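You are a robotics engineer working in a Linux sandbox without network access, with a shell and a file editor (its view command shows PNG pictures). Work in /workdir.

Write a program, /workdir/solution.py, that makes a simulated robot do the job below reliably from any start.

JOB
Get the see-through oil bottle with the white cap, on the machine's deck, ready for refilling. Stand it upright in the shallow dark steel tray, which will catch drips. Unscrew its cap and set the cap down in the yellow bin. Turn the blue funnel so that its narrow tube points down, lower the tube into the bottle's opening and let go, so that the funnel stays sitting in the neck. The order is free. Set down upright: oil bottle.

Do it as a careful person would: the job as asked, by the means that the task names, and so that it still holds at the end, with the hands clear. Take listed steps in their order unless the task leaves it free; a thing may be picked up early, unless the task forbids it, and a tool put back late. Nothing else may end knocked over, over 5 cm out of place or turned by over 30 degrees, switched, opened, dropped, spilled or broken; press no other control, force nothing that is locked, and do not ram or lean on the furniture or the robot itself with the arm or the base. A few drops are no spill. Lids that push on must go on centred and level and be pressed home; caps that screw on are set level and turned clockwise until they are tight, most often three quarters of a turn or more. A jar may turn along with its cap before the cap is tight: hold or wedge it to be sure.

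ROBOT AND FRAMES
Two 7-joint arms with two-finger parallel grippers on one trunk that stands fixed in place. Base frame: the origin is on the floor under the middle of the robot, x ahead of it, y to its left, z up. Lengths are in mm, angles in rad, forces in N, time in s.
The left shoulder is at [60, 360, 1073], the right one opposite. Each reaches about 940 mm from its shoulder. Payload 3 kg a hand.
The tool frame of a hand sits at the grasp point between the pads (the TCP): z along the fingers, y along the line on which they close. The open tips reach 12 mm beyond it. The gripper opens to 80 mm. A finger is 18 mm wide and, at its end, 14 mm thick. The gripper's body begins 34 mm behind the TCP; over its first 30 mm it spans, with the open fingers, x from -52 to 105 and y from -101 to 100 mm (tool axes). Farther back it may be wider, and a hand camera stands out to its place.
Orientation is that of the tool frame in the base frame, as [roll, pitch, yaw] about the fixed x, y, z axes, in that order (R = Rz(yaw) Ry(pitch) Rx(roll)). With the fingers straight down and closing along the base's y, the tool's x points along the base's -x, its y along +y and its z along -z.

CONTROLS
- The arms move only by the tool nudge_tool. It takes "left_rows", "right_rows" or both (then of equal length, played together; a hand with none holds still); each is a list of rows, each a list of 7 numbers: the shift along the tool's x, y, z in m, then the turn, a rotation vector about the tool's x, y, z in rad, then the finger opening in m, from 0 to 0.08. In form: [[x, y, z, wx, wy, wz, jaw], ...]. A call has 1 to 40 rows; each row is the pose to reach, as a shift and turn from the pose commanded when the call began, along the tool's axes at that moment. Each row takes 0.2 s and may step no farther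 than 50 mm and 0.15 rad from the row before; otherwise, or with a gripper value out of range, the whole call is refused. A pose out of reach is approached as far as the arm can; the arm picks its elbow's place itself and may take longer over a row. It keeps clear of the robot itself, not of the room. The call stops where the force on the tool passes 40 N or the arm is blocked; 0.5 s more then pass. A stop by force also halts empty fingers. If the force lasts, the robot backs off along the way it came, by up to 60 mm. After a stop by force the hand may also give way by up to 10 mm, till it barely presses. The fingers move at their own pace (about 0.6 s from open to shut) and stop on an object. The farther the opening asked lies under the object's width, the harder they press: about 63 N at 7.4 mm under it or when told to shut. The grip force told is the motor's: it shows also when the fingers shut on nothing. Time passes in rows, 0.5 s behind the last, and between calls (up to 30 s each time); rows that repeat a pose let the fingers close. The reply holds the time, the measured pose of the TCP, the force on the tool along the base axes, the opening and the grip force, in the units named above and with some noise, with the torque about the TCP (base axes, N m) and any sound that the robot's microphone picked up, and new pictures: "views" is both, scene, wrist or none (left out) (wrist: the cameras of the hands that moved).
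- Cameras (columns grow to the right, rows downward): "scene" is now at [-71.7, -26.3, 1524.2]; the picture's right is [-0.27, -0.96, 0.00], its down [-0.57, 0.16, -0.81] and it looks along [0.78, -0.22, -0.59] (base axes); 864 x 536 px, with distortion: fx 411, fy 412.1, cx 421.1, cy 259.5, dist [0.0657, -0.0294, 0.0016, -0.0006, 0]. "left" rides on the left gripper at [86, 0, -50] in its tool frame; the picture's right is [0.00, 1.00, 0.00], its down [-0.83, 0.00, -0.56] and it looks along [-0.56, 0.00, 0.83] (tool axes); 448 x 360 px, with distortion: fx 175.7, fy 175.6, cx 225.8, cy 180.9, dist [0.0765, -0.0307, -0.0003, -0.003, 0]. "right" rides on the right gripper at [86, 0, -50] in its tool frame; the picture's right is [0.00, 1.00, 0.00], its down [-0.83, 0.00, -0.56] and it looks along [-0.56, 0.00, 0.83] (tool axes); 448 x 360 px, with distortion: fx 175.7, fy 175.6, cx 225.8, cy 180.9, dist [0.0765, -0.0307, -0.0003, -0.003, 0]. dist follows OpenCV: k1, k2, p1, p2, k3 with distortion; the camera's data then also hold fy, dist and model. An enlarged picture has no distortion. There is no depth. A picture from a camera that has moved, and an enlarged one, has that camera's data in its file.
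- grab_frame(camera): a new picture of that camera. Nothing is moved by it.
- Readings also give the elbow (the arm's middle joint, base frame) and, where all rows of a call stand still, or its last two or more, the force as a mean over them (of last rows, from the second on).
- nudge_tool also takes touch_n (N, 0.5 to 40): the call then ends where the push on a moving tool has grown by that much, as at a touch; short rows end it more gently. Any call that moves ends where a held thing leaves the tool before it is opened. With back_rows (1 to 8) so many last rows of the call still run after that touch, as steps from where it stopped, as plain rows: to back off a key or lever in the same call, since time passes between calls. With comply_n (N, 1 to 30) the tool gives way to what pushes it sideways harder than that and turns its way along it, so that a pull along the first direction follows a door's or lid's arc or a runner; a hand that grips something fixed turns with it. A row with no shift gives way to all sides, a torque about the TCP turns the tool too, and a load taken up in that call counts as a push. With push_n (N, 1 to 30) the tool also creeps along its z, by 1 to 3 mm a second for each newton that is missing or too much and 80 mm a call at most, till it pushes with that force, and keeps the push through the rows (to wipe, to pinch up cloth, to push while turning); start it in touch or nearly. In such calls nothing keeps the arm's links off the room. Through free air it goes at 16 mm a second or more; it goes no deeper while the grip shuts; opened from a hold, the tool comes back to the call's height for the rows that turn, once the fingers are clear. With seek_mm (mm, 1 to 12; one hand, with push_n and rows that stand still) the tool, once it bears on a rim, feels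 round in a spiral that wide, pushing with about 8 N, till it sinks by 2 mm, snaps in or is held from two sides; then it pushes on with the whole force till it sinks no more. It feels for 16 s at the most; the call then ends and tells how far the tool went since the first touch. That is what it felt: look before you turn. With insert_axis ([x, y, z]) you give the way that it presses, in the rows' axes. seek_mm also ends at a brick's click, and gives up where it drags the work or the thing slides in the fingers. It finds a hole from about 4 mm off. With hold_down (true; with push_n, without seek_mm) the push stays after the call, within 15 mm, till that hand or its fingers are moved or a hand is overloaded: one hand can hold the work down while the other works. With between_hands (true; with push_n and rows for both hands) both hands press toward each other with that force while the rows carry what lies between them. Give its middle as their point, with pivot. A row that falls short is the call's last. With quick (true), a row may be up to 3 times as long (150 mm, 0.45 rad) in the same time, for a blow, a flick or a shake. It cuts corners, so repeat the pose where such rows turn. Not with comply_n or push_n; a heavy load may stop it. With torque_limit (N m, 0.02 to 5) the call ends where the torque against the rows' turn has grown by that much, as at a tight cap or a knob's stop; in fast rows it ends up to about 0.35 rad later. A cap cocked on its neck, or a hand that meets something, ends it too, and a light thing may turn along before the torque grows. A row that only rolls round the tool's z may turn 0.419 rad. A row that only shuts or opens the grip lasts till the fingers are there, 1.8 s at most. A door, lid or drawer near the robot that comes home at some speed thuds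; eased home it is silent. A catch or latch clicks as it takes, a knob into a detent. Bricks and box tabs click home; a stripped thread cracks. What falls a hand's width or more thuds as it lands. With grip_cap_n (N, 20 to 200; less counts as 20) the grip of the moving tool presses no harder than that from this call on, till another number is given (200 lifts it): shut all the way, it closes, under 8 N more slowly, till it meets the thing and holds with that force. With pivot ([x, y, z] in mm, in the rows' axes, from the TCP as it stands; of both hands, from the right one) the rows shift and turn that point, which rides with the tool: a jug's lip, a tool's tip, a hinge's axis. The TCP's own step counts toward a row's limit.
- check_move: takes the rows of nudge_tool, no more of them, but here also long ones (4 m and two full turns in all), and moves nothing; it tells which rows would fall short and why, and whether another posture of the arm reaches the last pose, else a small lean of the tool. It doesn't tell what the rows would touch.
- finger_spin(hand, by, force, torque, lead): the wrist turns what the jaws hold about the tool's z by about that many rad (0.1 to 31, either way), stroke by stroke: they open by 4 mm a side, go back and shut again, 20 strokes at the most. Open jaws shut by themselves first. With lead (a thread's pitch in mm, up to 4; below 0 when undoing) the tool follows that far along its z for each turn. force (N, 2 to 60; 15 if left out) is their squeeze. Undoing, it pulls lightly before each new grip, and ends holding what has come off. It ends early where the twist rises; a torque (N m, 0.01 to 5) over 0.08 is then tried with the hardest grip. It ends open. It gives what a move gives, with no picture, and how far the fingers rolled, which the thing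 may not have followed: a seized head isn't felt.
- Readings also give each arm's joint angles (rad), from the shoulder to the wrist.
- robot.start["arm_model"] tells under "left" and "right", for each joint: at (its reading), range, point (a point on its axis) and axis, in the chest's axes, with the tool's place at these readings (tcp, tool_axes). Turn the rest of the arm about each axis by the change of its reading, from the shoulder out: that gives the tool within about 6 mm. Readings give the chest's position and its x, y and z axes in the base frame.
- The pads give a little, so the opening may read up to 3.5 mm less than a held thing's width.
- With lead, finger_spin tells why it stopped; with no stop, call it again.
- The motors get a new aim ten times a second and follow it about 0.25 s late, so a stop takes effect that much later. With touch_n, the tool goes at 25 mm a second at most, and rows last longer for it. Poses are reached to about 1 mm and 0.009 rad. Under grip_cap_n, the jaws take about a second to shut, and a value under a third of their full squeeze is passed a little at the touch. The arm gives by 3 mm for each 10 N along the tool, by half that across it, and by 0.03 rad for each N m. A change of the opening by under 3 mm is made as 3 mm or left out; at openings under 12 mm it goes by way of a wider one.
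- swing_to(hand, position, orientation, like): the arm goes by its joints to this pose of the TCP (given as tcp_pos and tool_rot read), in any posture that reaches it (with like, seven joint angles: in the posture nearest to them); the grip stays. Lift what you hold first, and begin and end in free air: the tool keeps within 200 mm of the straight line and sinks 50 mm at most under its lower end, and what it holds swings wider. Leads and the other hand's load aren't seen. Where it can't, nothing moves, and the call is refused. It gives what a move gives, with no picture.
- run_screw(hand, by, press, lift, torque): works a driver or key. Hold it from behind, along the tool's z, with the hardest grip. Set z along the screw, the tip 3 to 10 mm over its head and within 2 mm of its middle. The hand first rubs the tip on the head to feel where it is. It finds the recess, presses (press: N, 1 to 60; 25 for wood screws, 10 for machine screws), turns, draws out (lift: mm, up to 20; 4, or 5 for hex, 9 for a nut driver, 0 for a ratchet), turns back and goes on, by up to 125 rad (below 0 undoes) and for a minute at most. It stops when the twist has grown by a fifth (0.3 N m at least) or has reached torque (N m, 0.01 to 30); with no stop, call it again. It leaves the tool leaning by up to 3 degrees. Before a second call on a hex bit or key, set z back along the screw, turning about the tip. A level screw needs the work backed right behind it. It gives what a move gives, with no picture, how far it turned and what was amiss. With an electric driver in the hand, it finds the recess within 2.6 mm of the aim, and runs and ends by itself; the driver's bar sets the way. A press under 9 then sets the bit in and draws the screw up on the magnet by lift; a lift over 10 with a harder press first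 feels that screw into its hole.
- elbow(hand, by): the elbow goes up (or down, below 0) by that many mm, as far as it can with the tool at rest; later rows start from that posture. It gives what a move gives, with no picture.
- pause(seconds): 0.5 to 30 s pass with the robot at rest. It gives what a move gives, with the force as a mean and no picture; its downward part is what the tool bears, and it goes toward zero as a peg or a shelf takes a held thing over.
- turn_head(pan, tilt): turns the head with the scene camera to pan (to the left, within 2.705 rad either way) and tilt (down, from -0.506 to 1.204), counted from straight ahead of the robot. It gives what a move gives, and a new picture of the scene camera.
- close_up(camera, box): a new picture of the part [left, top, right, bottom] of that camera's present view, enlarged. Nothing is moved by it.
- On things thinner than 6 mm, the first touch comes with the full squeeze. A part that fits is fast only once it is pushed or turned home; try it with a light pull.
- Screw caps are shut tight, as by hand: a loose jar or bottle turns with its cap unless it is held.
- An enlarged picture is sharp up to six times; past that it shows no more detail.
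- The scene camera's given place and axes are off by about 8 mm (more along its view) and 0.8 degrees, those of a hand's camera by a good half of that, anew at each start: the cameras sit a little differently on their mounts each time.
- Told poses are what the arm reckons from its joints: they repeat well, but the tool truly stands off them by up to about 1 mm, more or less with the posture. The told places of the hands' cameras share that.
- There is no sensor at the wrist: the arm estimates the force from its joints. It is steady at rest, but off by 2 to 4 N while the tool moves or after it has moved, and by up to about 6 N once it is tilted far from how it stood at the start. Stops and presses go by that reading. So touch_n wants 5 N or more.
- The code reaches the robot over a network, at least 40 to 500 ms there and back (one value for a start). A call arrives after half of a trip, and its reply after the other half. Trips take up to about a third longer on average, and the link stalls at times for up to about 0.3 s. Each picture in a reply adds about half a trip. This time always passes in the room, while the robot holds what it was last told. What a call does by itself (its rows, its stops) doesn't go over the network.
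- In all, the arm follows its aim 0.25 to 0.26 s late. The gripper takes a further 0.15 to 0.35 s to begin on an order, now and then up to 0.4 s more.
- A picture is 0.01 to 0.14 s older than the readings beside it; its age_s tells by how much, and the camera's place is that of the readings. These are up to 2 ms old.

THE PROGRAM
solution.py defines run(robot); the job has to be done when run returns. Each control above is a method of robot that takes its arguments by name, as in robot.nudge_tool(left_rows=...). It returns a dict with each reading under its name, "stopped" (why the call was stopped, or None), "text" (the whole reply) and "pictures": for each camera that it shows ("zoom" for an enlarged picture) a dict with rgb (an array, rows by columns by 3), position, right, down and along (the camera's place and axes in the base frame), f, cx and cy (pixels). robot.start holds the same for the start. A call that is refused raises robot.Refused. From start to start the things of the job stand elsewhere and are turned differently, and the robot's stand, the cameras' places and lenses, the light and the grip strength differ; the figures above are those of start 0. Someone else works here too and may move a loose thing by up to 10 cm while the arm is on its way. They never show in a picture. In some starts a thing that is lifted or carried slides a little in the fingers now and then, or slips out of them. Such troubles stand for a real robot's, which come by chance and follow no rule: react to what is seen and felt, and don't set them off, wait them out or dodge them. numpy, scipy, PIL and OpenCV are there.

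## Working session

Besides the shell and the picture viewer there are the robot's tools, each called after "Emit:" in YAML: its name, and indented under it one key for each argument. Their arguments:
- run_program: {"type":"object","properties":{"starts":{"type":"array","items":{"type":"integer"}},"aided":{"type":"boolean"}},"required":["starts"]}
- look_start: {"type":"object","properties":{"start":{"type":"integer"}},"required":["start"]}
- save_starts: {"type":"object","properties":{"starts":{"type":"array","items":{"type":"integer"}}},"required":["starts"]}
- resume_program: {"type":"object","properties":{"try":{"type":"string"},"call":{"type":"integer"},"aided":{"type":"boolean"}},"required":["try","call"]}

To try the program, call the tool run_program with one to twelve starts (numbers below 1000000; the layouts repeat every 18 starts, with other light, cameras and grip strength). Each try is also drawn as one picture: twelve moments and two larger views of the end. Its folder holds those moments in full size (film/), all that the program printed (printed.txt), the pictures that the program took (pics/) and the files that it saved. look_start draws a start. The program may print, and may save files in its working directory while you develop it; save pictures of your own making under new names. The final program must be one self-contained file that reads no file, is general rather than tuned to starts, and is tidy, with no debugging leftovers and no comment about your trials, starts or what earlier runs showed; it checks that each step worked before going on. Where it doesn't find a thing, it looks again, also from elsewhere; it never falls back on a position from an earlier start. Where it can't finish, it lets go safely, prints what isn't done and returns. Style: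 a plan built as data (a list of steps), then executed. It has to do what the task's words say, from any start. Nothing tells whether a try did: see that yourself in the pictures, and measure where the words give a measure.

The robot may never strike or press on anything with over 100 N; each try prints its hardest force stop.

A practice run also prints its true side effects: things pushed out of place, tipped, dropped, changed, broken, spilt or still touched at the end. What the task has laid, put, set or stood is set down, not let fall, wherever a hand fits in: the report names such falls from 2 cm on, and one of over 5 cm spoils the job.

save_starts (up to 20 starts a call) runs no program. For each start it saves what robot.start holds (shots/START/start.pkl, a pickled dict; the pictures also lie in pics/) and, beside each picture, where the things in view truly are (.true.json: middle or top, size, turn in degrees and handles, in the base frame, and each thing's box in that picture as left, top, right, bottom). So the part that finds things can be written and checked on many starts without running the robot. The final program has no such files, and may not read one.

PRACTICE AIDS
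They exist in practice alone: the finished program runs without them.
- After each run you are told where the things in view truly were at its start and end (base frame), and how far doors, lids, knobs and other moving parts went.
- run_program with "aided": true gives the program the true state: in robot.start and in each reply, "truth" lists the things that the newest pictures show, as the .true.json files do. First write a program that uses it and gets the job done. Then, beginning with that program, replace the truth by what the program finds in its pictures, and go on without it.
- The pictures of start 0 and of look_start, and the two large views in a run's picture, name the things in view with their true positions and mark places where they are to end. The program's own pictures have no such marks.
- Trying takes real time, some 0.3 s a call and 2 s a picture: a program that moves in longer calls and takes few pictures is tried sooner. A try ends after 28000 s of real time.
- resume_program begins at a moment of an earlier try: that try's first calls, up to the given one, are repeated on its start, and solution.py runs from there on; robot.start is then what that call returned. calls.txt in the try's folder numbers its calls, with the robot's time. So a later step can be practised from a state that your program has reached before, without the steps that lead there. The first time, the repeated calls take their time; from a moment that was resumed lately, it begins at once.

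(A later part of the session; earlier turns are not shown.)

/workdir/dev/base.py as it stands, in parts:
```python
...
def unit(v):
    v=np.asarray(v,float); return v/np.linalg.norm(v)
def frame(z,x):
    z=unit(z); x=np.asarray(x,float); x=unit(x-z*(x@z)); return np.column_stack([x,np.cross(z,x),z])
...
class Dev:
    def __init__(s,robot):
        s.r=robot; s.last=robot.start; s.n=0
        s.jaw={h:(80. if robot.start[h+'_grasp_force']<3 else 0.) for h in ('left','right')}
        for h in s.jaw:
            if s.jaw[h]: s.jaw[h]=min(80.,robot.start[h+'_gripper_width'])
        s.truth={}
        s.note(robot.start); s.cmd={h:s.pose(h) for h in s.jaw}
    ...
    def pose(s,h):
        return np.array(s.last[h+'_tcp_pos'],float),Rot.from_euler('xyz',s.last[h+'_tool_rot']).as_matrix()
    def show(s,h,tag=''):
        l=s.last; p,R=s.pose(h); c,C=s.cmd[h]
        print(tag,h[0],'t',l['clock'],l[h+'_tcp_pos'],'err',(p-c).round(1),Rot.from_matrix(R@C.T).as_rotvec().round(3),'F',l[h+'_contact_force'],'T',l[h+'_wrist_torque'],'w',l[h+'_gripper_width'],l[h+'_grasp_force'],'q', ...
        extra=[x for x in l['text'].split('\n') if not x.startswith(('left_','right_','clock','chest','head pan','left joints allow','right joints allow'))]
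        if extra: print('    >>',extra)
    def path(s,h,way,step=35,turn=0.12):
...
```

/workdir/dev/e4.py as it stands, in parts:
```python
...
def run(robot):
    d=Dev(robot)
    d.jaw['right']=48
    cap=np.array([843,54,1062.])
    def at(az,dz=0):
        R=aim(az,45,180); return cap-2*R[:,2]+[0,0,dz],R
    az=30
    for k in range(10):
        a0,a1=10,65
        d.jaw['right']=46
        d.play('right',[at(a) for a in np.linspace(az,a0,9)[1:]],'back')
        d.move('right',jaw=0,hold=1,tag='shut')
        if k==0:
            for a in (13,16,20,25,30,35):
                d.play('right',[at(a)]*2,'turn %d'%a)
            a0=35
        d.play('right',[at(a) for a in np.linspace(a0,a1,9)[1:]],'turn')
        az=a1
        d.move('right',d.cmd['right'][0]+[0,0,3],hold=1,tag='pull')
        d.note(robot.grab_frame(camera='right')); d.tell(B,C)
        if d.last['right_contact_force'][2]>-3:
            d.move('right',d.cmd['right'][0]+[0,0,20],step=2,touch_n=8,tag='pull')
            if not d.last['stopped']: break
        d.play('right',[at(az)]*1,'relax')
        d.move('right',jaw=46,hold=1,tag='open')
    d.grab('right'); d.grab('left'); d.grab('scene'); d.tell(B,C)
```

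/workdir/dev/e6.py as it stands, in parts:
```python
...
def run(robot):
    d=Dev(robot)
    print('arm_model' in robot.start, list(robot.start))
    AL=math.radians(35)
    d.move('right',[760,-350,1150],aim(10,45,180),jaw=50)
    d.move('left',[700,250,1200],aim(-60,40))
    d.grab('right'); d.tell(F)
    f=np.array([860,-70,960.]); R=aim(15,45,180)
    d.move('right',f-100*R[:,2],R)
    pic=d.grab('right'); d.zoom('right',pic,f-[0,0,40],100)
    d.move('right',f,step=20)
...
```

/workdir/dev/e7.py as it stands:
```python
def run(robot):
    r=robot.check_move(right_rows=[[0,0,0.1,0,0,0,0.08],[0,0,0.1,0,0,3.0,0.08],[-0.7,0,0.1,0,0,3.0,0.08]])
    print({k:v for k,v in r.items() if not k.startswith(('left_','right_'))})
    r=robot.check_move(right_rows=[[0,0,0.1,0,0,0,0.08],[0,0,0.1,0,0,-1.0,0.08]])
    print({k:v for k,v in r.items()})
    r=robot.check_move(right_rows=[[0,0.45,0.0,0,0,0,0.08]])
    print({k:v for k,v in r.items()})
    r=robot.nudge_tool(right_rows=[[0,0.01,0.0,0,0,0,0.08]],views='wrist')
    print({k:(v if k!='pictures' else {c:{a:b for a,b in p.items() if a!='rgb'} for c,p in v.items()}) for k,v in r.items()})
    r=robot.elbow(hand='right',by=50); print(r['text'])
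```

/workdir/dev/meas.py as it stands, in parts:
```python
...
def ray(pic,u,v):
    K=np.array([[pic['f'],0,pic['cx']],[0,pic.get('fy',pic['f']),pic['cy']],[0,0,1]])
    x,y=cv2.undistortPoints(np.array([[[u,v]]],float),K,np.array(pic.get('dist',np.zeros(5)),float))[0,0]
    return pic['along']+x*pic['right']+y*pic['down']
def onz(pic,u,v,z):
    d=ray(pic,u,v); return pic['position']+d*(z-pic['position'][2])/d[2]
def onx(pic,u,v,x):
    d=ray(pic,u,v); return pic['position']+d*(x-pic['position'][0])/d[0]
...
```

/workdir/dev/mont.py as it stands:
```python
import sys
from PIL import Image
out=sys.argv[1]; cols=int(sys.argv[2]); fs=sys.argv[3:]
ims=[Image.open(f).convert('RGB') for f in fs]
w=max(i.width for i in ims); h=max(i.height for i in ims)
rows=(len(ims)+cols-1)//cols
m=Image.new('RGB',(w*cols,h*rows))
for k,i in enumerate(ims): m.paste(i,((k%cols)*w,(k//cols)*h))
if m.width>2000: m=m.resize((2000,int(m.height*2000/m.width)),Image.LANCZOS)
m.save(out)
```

```bash
cd /workdir; ls runs/003_start0; python3 dev/mont.py pics/m1.png 3 runs/003_start0/v03_right.png runs/003_start0/v05_right.png runs/003_start0/v07_right.png runs/003_start0/v04_fz80.png runs/003_start0/v06_fz40.png runs/003_start0/v08_fz0.png; python3 dev/mont.py pics/m2.png 3 runs/008_start0/v01_right.png runs/008_start0/v02_right.png runs/008_start0/v03_right_zoom.png runs/008_start0/v04_right.png runs/008_start0/v05_right.png runs/008_start0/v06_right.png
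```

```text
calls.txt
film
film.png
pics
printed.txt
solution.py
v01_scene.pkl
v01_scene.png
v02_right.pkl
v02_right.png
v03_right.pkl
v03_right.png
v04_fz80.pkl
v04_fz80.png
v05_right.pkl
v05_right.png
v06_fz40.pkl
v06_fz40.png
v07_right.pkl
v07_right.png
v08_fz0.pkl
v08_fz0.png
v09_scene.pkl
v09_scene.png
v10_scene_zoomhand.pkl
v10_scene_zoomhand.png
v11_scene.pkl
v11_scene.png
v12_scene_zoomhand.pkl
v12_scene_zoomhand.png
v13_scene.pkl
v13_scene.png
v14_scene_zoomhand.pkl
v14_scene_zoomhand.png
v15_scene.pkl
v15_scene.png
v16_scene_zoomhand.pkl
v16_scene_zoomhand.png
```

View /workdir/pics/m1.png

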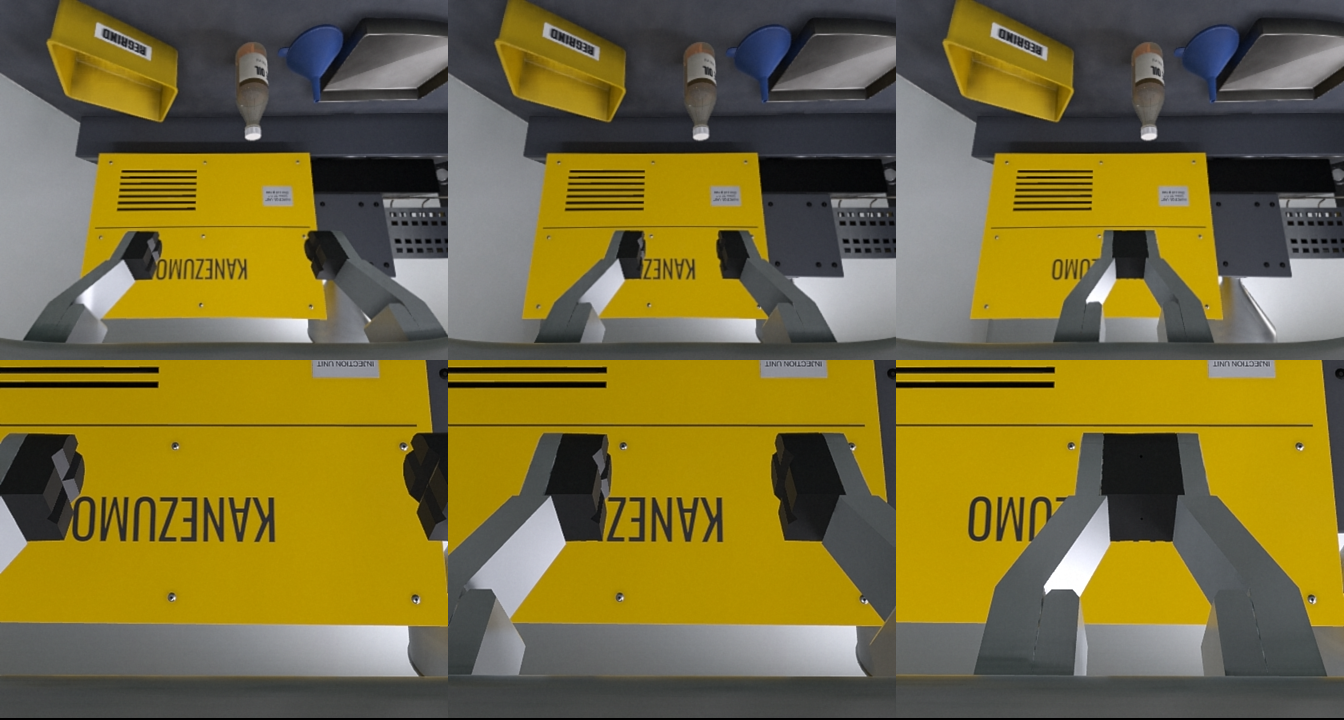

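View /workdir/pics/m2.png

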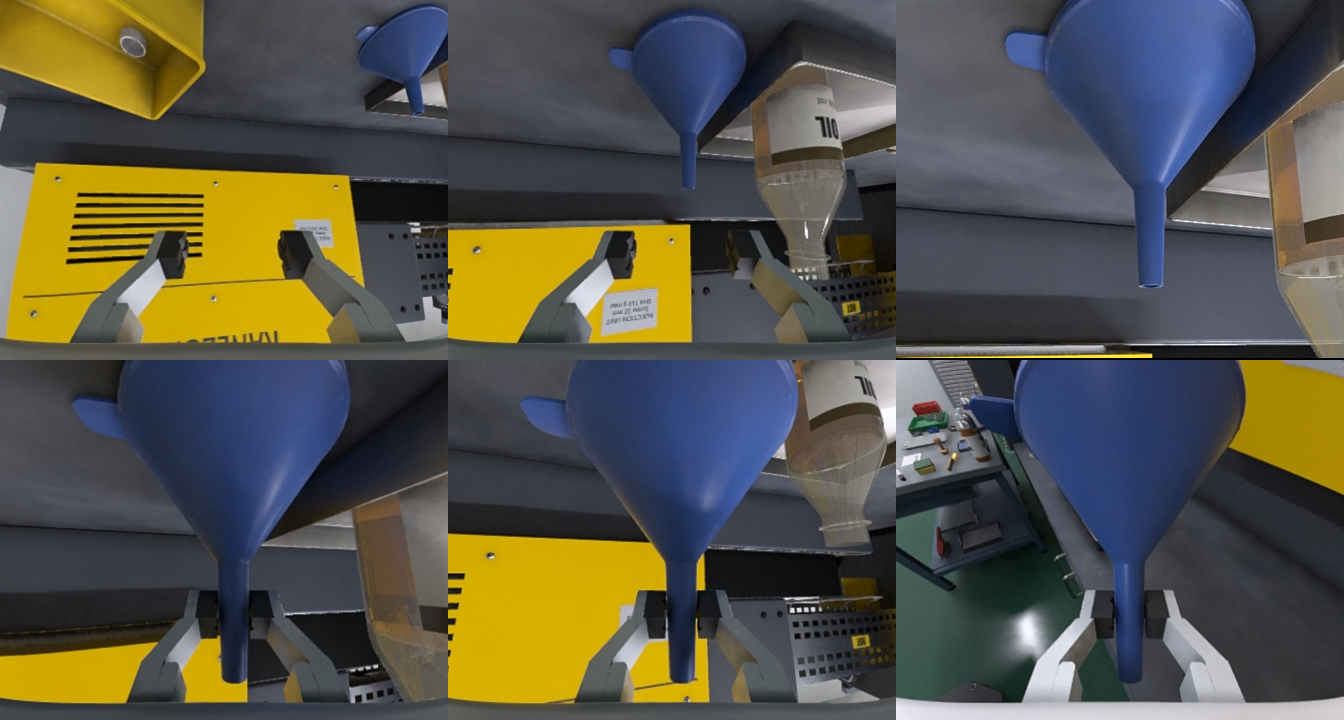

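```bash
cd /workdir; ls runs/008_start0/film runs/006_start0/film | head -40; python3 dev/mont.py pics/m1.png 2 runs/002_start0/v01_scene.png runs/008_start0/film/$(ls runs/008_start0/film | sed -n 2p) runs/008_start0/film/$(ls runs/008_start0/film | sed -n 3p) runs/008_start0/film/$(ls runs/008_start0/film | sed -n 6p)
```

```text
runs/006_start0/film:
00_37s.png
01_43s.png
02_48s.png
03_53s.png
04_60s.png
05_65s.png
06_77s.png
07_84s.png
08_90s.png
09_96s.png
10_101s.png
11_101s.png

runs/008_start0/film:
00_101s.png
01_108s.png
02_115s.png
03_121s.png
04_128s.png
05_135s.png
06_144s.png
07_144s.png
08_152s.png
09_160s.png
10_162s.png
11_162s.png
```

View /workdir/pics/m1.png

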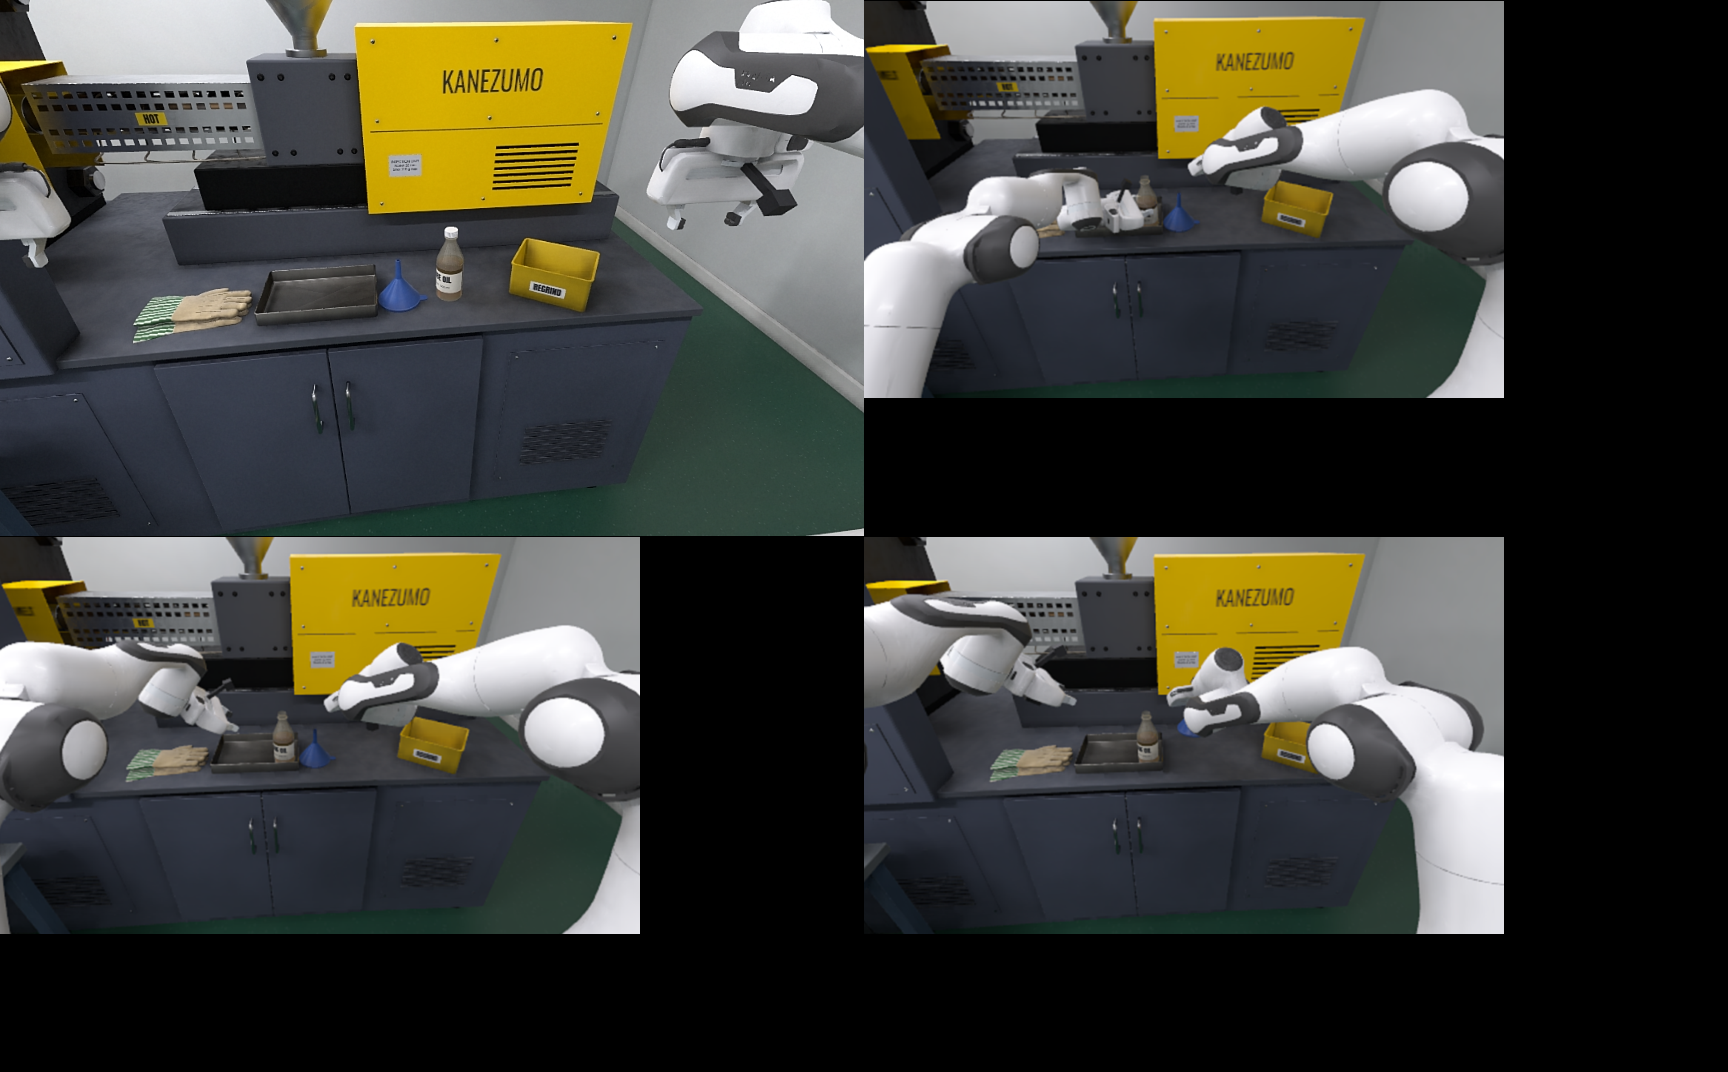

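```bash
cd /workdir; python3 - <<'E'
import sys; sys.path.insert(0,'dev')
from meas import *
np.set_printoptions(precision=1,suppress=True)
L=lambda n: pickle.load(open('runs/'+n+'.pkl','rb'))['pic']
def tri(obs):
    A=np.zeros((3,3)); b=np.zeros(3)
    for pic,u,v in obs:
        d=unit(ray(pic,u,v)); M=np.eye(3)-np.outer(d,d); A+=M; b+=M@pic['position']
    return np.linalg.solve(A,b)
a=L('003_start0/v03_right'); b=L('008_start0/v01_right'); c=L('008_start0/v02_right')
print('housing low right',tri([(a,99,153),(b,36,163)]))
print('housing low left',tri([(a,312,153),(b,348,175),(c,690-448,225)]))
for u,v in [(99,153),(312,153),(75,318),(327,318)]: print(onx(a,u,v,1085))
print('riser',onz(a,80,114,860),onz(a,300,114,860))
import cv2
print(cv2.__version__)
E
```

```text
housing low right [1040.8 -647.  1031.9]
housing low left [1054.4   20.9 1023.8]
[1085.  -678.2 1016.4]
[1085.    43.3 1013. ]
[1085.  -672.1 1504.7]
[1085.    36.6 1505.1]
riser [1109.6 -780.8  860. ] [1096.8   17.9  860. ]
4.12.0
```

```bash
mkdir -p /workdir/src; cd /workdir/src; cat > a_head.py <<'E'
"""Get the oil bottle ready for refilling.

The right hand stands the bottle in the tray, unscrews the cap while the left hand holds
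the bottle, and sets the cap down in the bin. It then takes the funnel by its tube, turns
it over and passes it to the left hand, which lowers it into the neck by its rim.

Lengths are in mm. Headings, pitches and rolls are in degrees, all other angles in rad.
"""
import math
from itertools import product

import cv2
import numpy as np
from scipy.spatial import cKDTree
from scipy.spatial.transform import Rotation

UP = np.array([0.0, 0.0, 1.0])

# The machine. Its frame lies on the deck, under the middle of the yellow housing's front.
DECK = 860.0
HOUSING_WIDTH, HOUSING_LOW, HOUSING_HIGH = 668.0, 168.0, 620.0
RISER_X, DECK_EDGE_X = 50.0, -320.0

# Round things as (radius, height) outlines; open boxes as length, width and height.
BOTTLE = np.array([(36, 0), (36, 112), (14.5, 168), (17, 178), (17, 201)], float)
FUNNEL = np.array([(57.5, 0), (8.5, 70), (6, 125)], float)
CAP = np.array([(17, -8), (17, 8)], float)
OUTLINES = {"bottle": BOTTLE, "funnel": FUNNEL, "cap": CAP}
BOXES = {"tray": (200.0, 300.0, 40.0), "bin": (200.0, 160.0, 100.0)}
BOX_FLOOR = 4.0
CAP_HEIGHT = 193.0      # of the cap's middle over the bottle's foot
NECK_HEIGHT = 196.0
FUNNEL_SEAT = 65.0      # from the funnel's mouth to where its cone bears on the neck
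CONE = math.radians(35)


class Trouble(Exception):
    """A step cannot go on as planned."""


E
cat > b_geo.py <<'E'
# ---------------------------------------------------------------- geometry

def unit(v):
    return np.asarray(v, float) / np.linalg.norm(v)


def turn(vector):
    """The rotation matrix of a rotation vector."""
    x, y, z = vector
    angle = math.sqrt(x * x + y * y + z * z) + 1e-12
    K = np.array([[0, -z, y], [z, 0, -x], [-y, x, 0]]) / angle
    return np.eye(3) + math.sin(angle) * K + (1 - math.cos(angle)) * K @ K


def turn_vector(R):
    return Rotation.from_matrix(R).as_rotvec()


def yawed(degrees):
    return turn(UP * math.radians(degrees))


def axes(z, x):
    """The rotation with this z axis, and its x axis as near to x as can be."""
    z = unit(z)
    x = unit(x - z * (z @ x))
    return np.column_stack([x, np.cross(z, x), z])


def pointing(heading, pitch, roll=180):
    """Fingers along a heading, pitched down. The camera is on top at roll 0, below at 180."""
    return yawed(heading) @ turn([0, math.radians(90 + pitch), 0]) @ yawed(roll + 180)


def heading_of(v):
    return math.degrees(math.atan2(v[1], v[0]))


class Pose:
    """A place and a rotation."""

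    def __init__(self, p, R=np.eye(3)):
        self.p, self.R = np.array(p, float), np.array(R, float)
        self.x, self.y, self.z = self.R.T

    def __call__(self, points):
        return np.asarray(points) @ self.R.T + self.p

    def __matmul__(self, other):
        return Pose(self(other.p), self.R @ other.R)

    def inverse(self):
        return Pose(-self.R.T @ self.p, self.R.T)

    def shifted(self, shift):
        return Pose(self.p + shift, self.R)

    def raised(self, height):
        return self.shifted(height * UP)

    def backed(self, distance):
        return self.shifted(-distance * self.z)

    def distance(self, other):
        return float(np.linalg.norm(self.p - other.p))

    def angle(self, other):
        return float(np.linalg.norm(turn_vector(self.R.T @ other.R)))


def glide(a, b, step=35.0, long_way=False):
    """Poses on the straight line from a to b. The hand rolls the short or the long way."""
    axis = np.cross(a.z, b.z)
    swing = axis * math.atan2(np.linalg.norm(axis), a.z @ b.z) / (np.linalg.norm(axis) + 1e-12)
    roll = heading_of((turn(swing) @ a.R).T @ b.x)
    if long_way:
        roll -= math.copysign(360, roll)
    angle = math.hypot(np.linalg.norm(swing), math.radians(roll))
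    count = max(1, math.ceil(a.distance(b) / step), math.ceil(angle / 0.12))
    return [Pose(a.p + t * (b.p - a.p), turn(t * swing) @ a.R @ yawed(t * roll))
            for t in np.arange(1, count + 1) / count]


def through(poses, step=35.0):
    return [pose for a, b in zip(poses, poses[1:]) for pose in glide(a, b, step)]


def block(*spans, pitch=12.0):
    """Points on the faces of a box, given its x, y and z spans."""
    ticks = [np.linspace(a, b, math.ceil(abs(b - a) / pitch) + 1) for a, b in spans]
    points = np.array(list(product(*ticks)))
    return points[np.isclose(points[:, :, None], spans).any(axis=(1, 2))]


def rings(outline, count=16):
    """Points on the circles of a round thing."""
    angles = np.arange(count) * 2 * math.pi / count
    return np.array([(r * math.cos(a), r * math.sin(a), h) for r, h in outline for a in angles])


GRIPPER_BODY = np.vstack([
    block((-20, 20), (-90, 90), (-100, -34)),
    block((-16, 16), (-101, 101), (-104, -35)),
    block((-31, 31), (-31, 31), (-100, -85)),
    block((-52, -30), (-16, 16), (-82, -47)),
    Pose([94, 0, -63], turn([0, -0.594, 0]))(block((-13, 13), (-13, 13), (-13, 13))),
    np.linspace([90, 0, -60], [25, 0, -97], 8)])
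FINGER = np.vstack([block((-9, 9), (0, 14), (-7, 12)), block((-10, 10), (10, 26), (-34, -20))])


def hand_points(jaw):
    """Points on the hand, in the tool frame."""
    finger = FINGER + [0, jaw / 2, 0]
    return np.vstack([GRIPPER_BODY, finger, finger * [1, -1, 1]])


def outside_box(name, points):
    """How far points in a box's frame lie outside its walls (below 0: inside)."""
    length, width, _ = BOXES[name]
    return np.maximum(abs(points[..., 0]) - length / 2, abs(points[..., 1]) - width / 2)


def gaps(name, pose, points):
    """About how far each point is from a thing."""
    local = pose.inverse()(points)
    x, y, z = local.T
    if name == "machine":
        deck = np.maximum(z, DECK_EDGE_X - x)
        return np.minimum.reduce([deck, RISER_X - x, np.maximum(-x, HOUSING_LOW - z)])
    if name in BOXES:
        across, above = abs(outside_box(name, local)) - 4, z - BOXES[name][2]
    else:
        radius, height = OUTLINES[name].T
        across = 0.85 * (np.hypot(x, y) - np.interp(z, height, radius))
        above = np.maximum(z - height[-1], height[0] - z)
    corner = np.hypot(np.maximum(across, 0), np.maximum(above, 0))
    return corner + np.minimum(np.maximum(across, above), 0)


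E
cat > c_arm.py <<'E'
# ---------------------------------------------------------------- arms

class Link:
    """The robot and its latest readings."""

    def __init__(self, robot):
        self.robot = robot
        self.readings = dict(robot.start)

    def call(self, control, **arguments):
        try:
            reply = getattr(self.robot, control)(**arguments)
        except self.robot.Refused as refusal:
            raise Trouble(f"{control} was refused: {refusal}") from None
        self.readings.update(reply)
        return reply


class Chain:
    """The joints of one arm, to foresee where a path takes them."""

    ELBOW_STRAIGHT = 0.47

    def __init__(self, start, side):
        model = start["arm_model"][side]
        chest = Pose(start["chest position"], np.transpose(start["chest axes"]))
        self.zero = np.array(model["at"])
        self.low, self.high = np.transpose(model["range"])
        self.low[3] = self.ELBOW_STRAIGHT
        self.axes = [unit(chest.R @ axis) for axis in model["axis"]]
        self.points = chest(model["point"])
        self.tool = chest @ Pose(model["tcp"], axes(model["tool_axes"][2], np.array(model["tool_axes"][0])))
        self.shoulder = self.points[0]
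        self.inward = 1 if side == "right" else -1

    def place(self, q):
        """Each joint's axis and point, and the tool's pose."""
        p, R, joints = np.zeros(3), np.eye(3), []
        for axis, point, angle in zip(self.axes, self.points, q - self.zero):
            joints.append((R @ axis, R @ point + p))
            R = R @ turn(axis * angle)
            p = joints[-1][1] - R @ point
        return (*np.swapaxes(joints, 0, 1), Pose(p, R) @ self.tool)

    def follow(self, q, path):
        """The joint angles along a path, or None if it leaves the reach."""
        postures = []
        for goal in path:
            for _ in range(12):
                joint_axes, points, tool = self.place(q)
                error = np.r_[(goal.p - tool.p) / 300, turn_vector(goal.R @ tool.R.T)]
                if abs(error).max() < 0.002:
                    break
                J = np.c_[np.cross(joint_axes, tool.p - points) / 300, joint_axes].T
                change = J.T @ np.linalg.solve(J @ J.T + 0.001 * np.eye(6), error)
                q = np.clip(q + change * min(1, 0.3 / abs(change).max()), self.low, self.high)
            else:
                return None
            postures.append(q)
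        return postures

    def slack(self, postures):
        """The least angle left to a joint's end."""
        return float(np.minimum(postures - self.low, self.high - postures).min())

    def balls(self, q):
        """Centres and radii of balls that cover the forearm and wrist."""
        joint_axes, points, tool = self.place(q)
        elbow, wrist = points[3], points[5]
        plate = 80 * self.inward * joint_axes[5]
        forearm = wrist + 130 * joint_axes[4] * np.sign(joint_axes[4] @ (elbow - wrist))
        centres = [elbow, (elbow + forearm) / 2, forearm, wrist, wrist + plate, forearm + 0.7 * plate,
                   tool.backed(240).p, tool.backed(190).p, tool.backed(135).p]
        return np.array(centres), np.array([75, 65, 60, 55, 48, 48, 52, 50, 50])


class Arm:
    """One arm: its readings, its moves and the planning of its paths."""

    def __init__(self, link, side, things):
        self.link, self.side, self.things = link, side, things
        self.chain = Chain(link.readings, side)
        self.aim = self.pose
        self.jaw = min(80.0, self.width)
        self.load = None    # the name of the held thing and its pose in the tool frame

    def reading(self, name):
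        return np.array(self.link.readings[f"{self.side}_{name}"], float)

    @property
    def pose(self):
        return Pose(self.reading("tcp_pos"), Rotation.from_euler("xyz", self.reading("tool_rot")).as_matrix())

    @property
    def width(self):
        return float(self.reading("gripper_width"))

    @property
    def force(self):
        return self.reading("contact_force")

    def heading_to(self, point):
        return heading_of(point - self.chain.shoulder)

    def play(self, path, touch=None, firm=False):
        """Move through the poses; tell whether a touch ended the move.

        A firm move, in contact, counts from the pose last commanded, not the one measured.
        """
        if not firm:
            self.aim = self.pose
        options = {"touch_n": touch} if touch else {}
        while path:
            back = self.aim.inverse()
            count = next((k for k, pose in enumerate(path[:40]) if self.aim.angle(pose) > 2.8), 40)
            part, path = path[:count], path[count:]
            rows = [[*(shift.p / 1000), *turn_vector(shift.R), self.jaw / 1000]
                    for shift in (back @ pose for pose in part)]
            reply = self.link.call("nudge_tool", **{f"{self.side}_rows": np.array(rows).tolist()}, **options)
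            self.aim = part[-1]
            if reply["stopped"] or "out of reach" in reply["text"]:
                if touch and "as much as was asked" in (reply["stopped"] or ""):
                    self.aim = self.pose
                    return True
                if reply["stopped"] or self.pose.distance(self.aim) > 4 or self.pose.angle(self.aim) > 0.04:
                    self.aim = self.pose
                    raise Trouble(f"the {self.side} hand: {reply['stopped'] or 'out of reach'}")
        return False

    def move(self, *goals, step=30.0, touch=None, firm=False):
        return self.play(through([self.aim if firm else self.pose, *goals], step), touch, firm)

    def grip(self, jaw):
        """Set the opening and wait for the fingers."""
        self.jaw = jaw
        self.play([self.aim] * 4, firm=True)
        return self.width

    def clearance(self, path, postures=(), jaw=None, ignore=()):
        """The least gap that the hand, its load and the arm leave to the things."""
        held = [self.load[0]] if self.load else []
        points = hand_points(self.width if jaw is None else jaw)
        if self.load:
            points = np.vstack([points, self.load[1](rings(OUTLINES[held[0]]))])
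        points = np.vstack([pose(points) for pose in path])
        radii = np.zeros(len(points))
        for q in postures:
            centres, sizes = self.chain.balls(q)
            points, radii = np.vstack([points, centres]), np.r_[radii, sizes - 8]
        return min(float((gaps(name, pose, points) - radii).min())
                   for name, pose in self.things.items() if name not in (*held, *ignore))

    def route(self, goal, then=(), gap=12.0, slack=0.2, step=35.0):
        """A clear path to the goal from which the joints can go on through further poses."""
        start = self.pose
        gap = min(gap, self.clearance([start]) - 1, self.clearance([goal]) - 1)
        joints = self.reading("joint angles")
        slack = min(slack, self.chain.slack(joints) - 0.02)
        for level, long_way in product((0, 1130, 1200, 1270), (False, True)):
            first, last = (self.lifted(pose, level) for pose in (start, goal))
            path = glide(first, last, step, long_way)
            if level:
                path = glide(start, first, step) + path + glide(last, goal, step)
            if self.clearance(path) < gap:
                continue
            postures = self.chain.follow(joints, path + through([goal, *then]))
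            if postures and self.chain.slack(postures) >= slack:
                if self.clearance([goal], postures[::2]) >= min(gap, 5):
                    return path
        return None

    def lifted(self, pose, level):
        """The pose raised to a level, and drawn in where that would stretch the arm."""
        rise = max(0.0, level - pose.p[2])
        out = (pose.p - self.chain.shoulder) * [1, 1, 0]
        return pose.raised(rise).shifted(-unit(out) * (0.35 * rise if np.linalg.norm(out) > 800 else 0))

    def go(self, goal, then=(), step=35.0):
        path = self.route(goal, then, step=step) or self.route(goal, then, gap=5, slack=0.05, step=step)
        if not path:
            raise Trouble(f"no clear way for the {self.side} hand")
        self.play(path)


E
cat a_head.py b_geo.py c_arm.py > /tmp/t.py; cd /workdir; python3 - <<'E'
import sys,pickle,time
exec(open('/tmp/t.py').read())
sys.path.insert(0,'dev'); import base
print(np.abs(pointing(33,21,180)-base.aim(33,21,180)).max(),np.abs(pointing(-70,3,0)-base.aim(-70,3,0)).max(),np.abs(pointing(-70,30,90)-base.aim(-70,30,90)).max())
s=pickle.load(open('shots/0/start.pkl','rb'))
for side,q,p in [('left',[0.09, 0.96, 0.18, 1.25, 1.74, 1.01, 0.86],[842.5,58,962.4]),('right',[0.14, 1.03, 0.65, 0.75, -0.0, 0.86, -0.79],[841.9,51.9,1111.6])]:
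    c=Chain(s,side); print(c.place(np.array(q))[2].p,p); print(c.balls(np.array(q))[0].round())
c=Chain(s,'right'); a=c.tool
t=time.time()
path=through([a,Pose([760,-350,1150],pointing(10,45)),Pose([791.7,-88.3,1030.7],pointing(15,45))])
Q=c.follow(c.zero,path); print(len(path),time.time()-t,np.round(Q[-1],2))
print(len(hand_points(80)))
E
```

```text
1.1322609516639659e-12 1.939004512507836e-12 1.5001333508735115e-12
[842.32812955  58.35209919 957.20331109] [842.5, 58, 962.4]
[[ 363.  318. 1188.]
 [ 486.  287. 1146.]
 [ 610.  257. 1105.]
 [ 710.  226. 1029.]
 [ 760.  239. 1090.]
 [ 645.  266. 1148.]
 [ 761.  283.  975.]
 [ 778.  237.  971.]
 [ 797.  185.  967.]]
[ 841.19964203   51.97306588 1113.13434569] [841.9, 51.9, 1111.6]
[[ 355. -268. 1179.]
 [ 476. -217. 1203.]
 [ 597. -165. 1227.]
 [ 706.  -96. 1216.]
 [ 672.  -36. 1257.]
 [ 573. -123. 1256.]
 [ 772. -104. 1282.]
 [ 786.  -72. 1247.]
 [ 802.  -36. 1208.]]
17 0.01878523826599121 [ 0.57  0.53 -0.23  1.77  0.08  0.07  0.08]
1028
```

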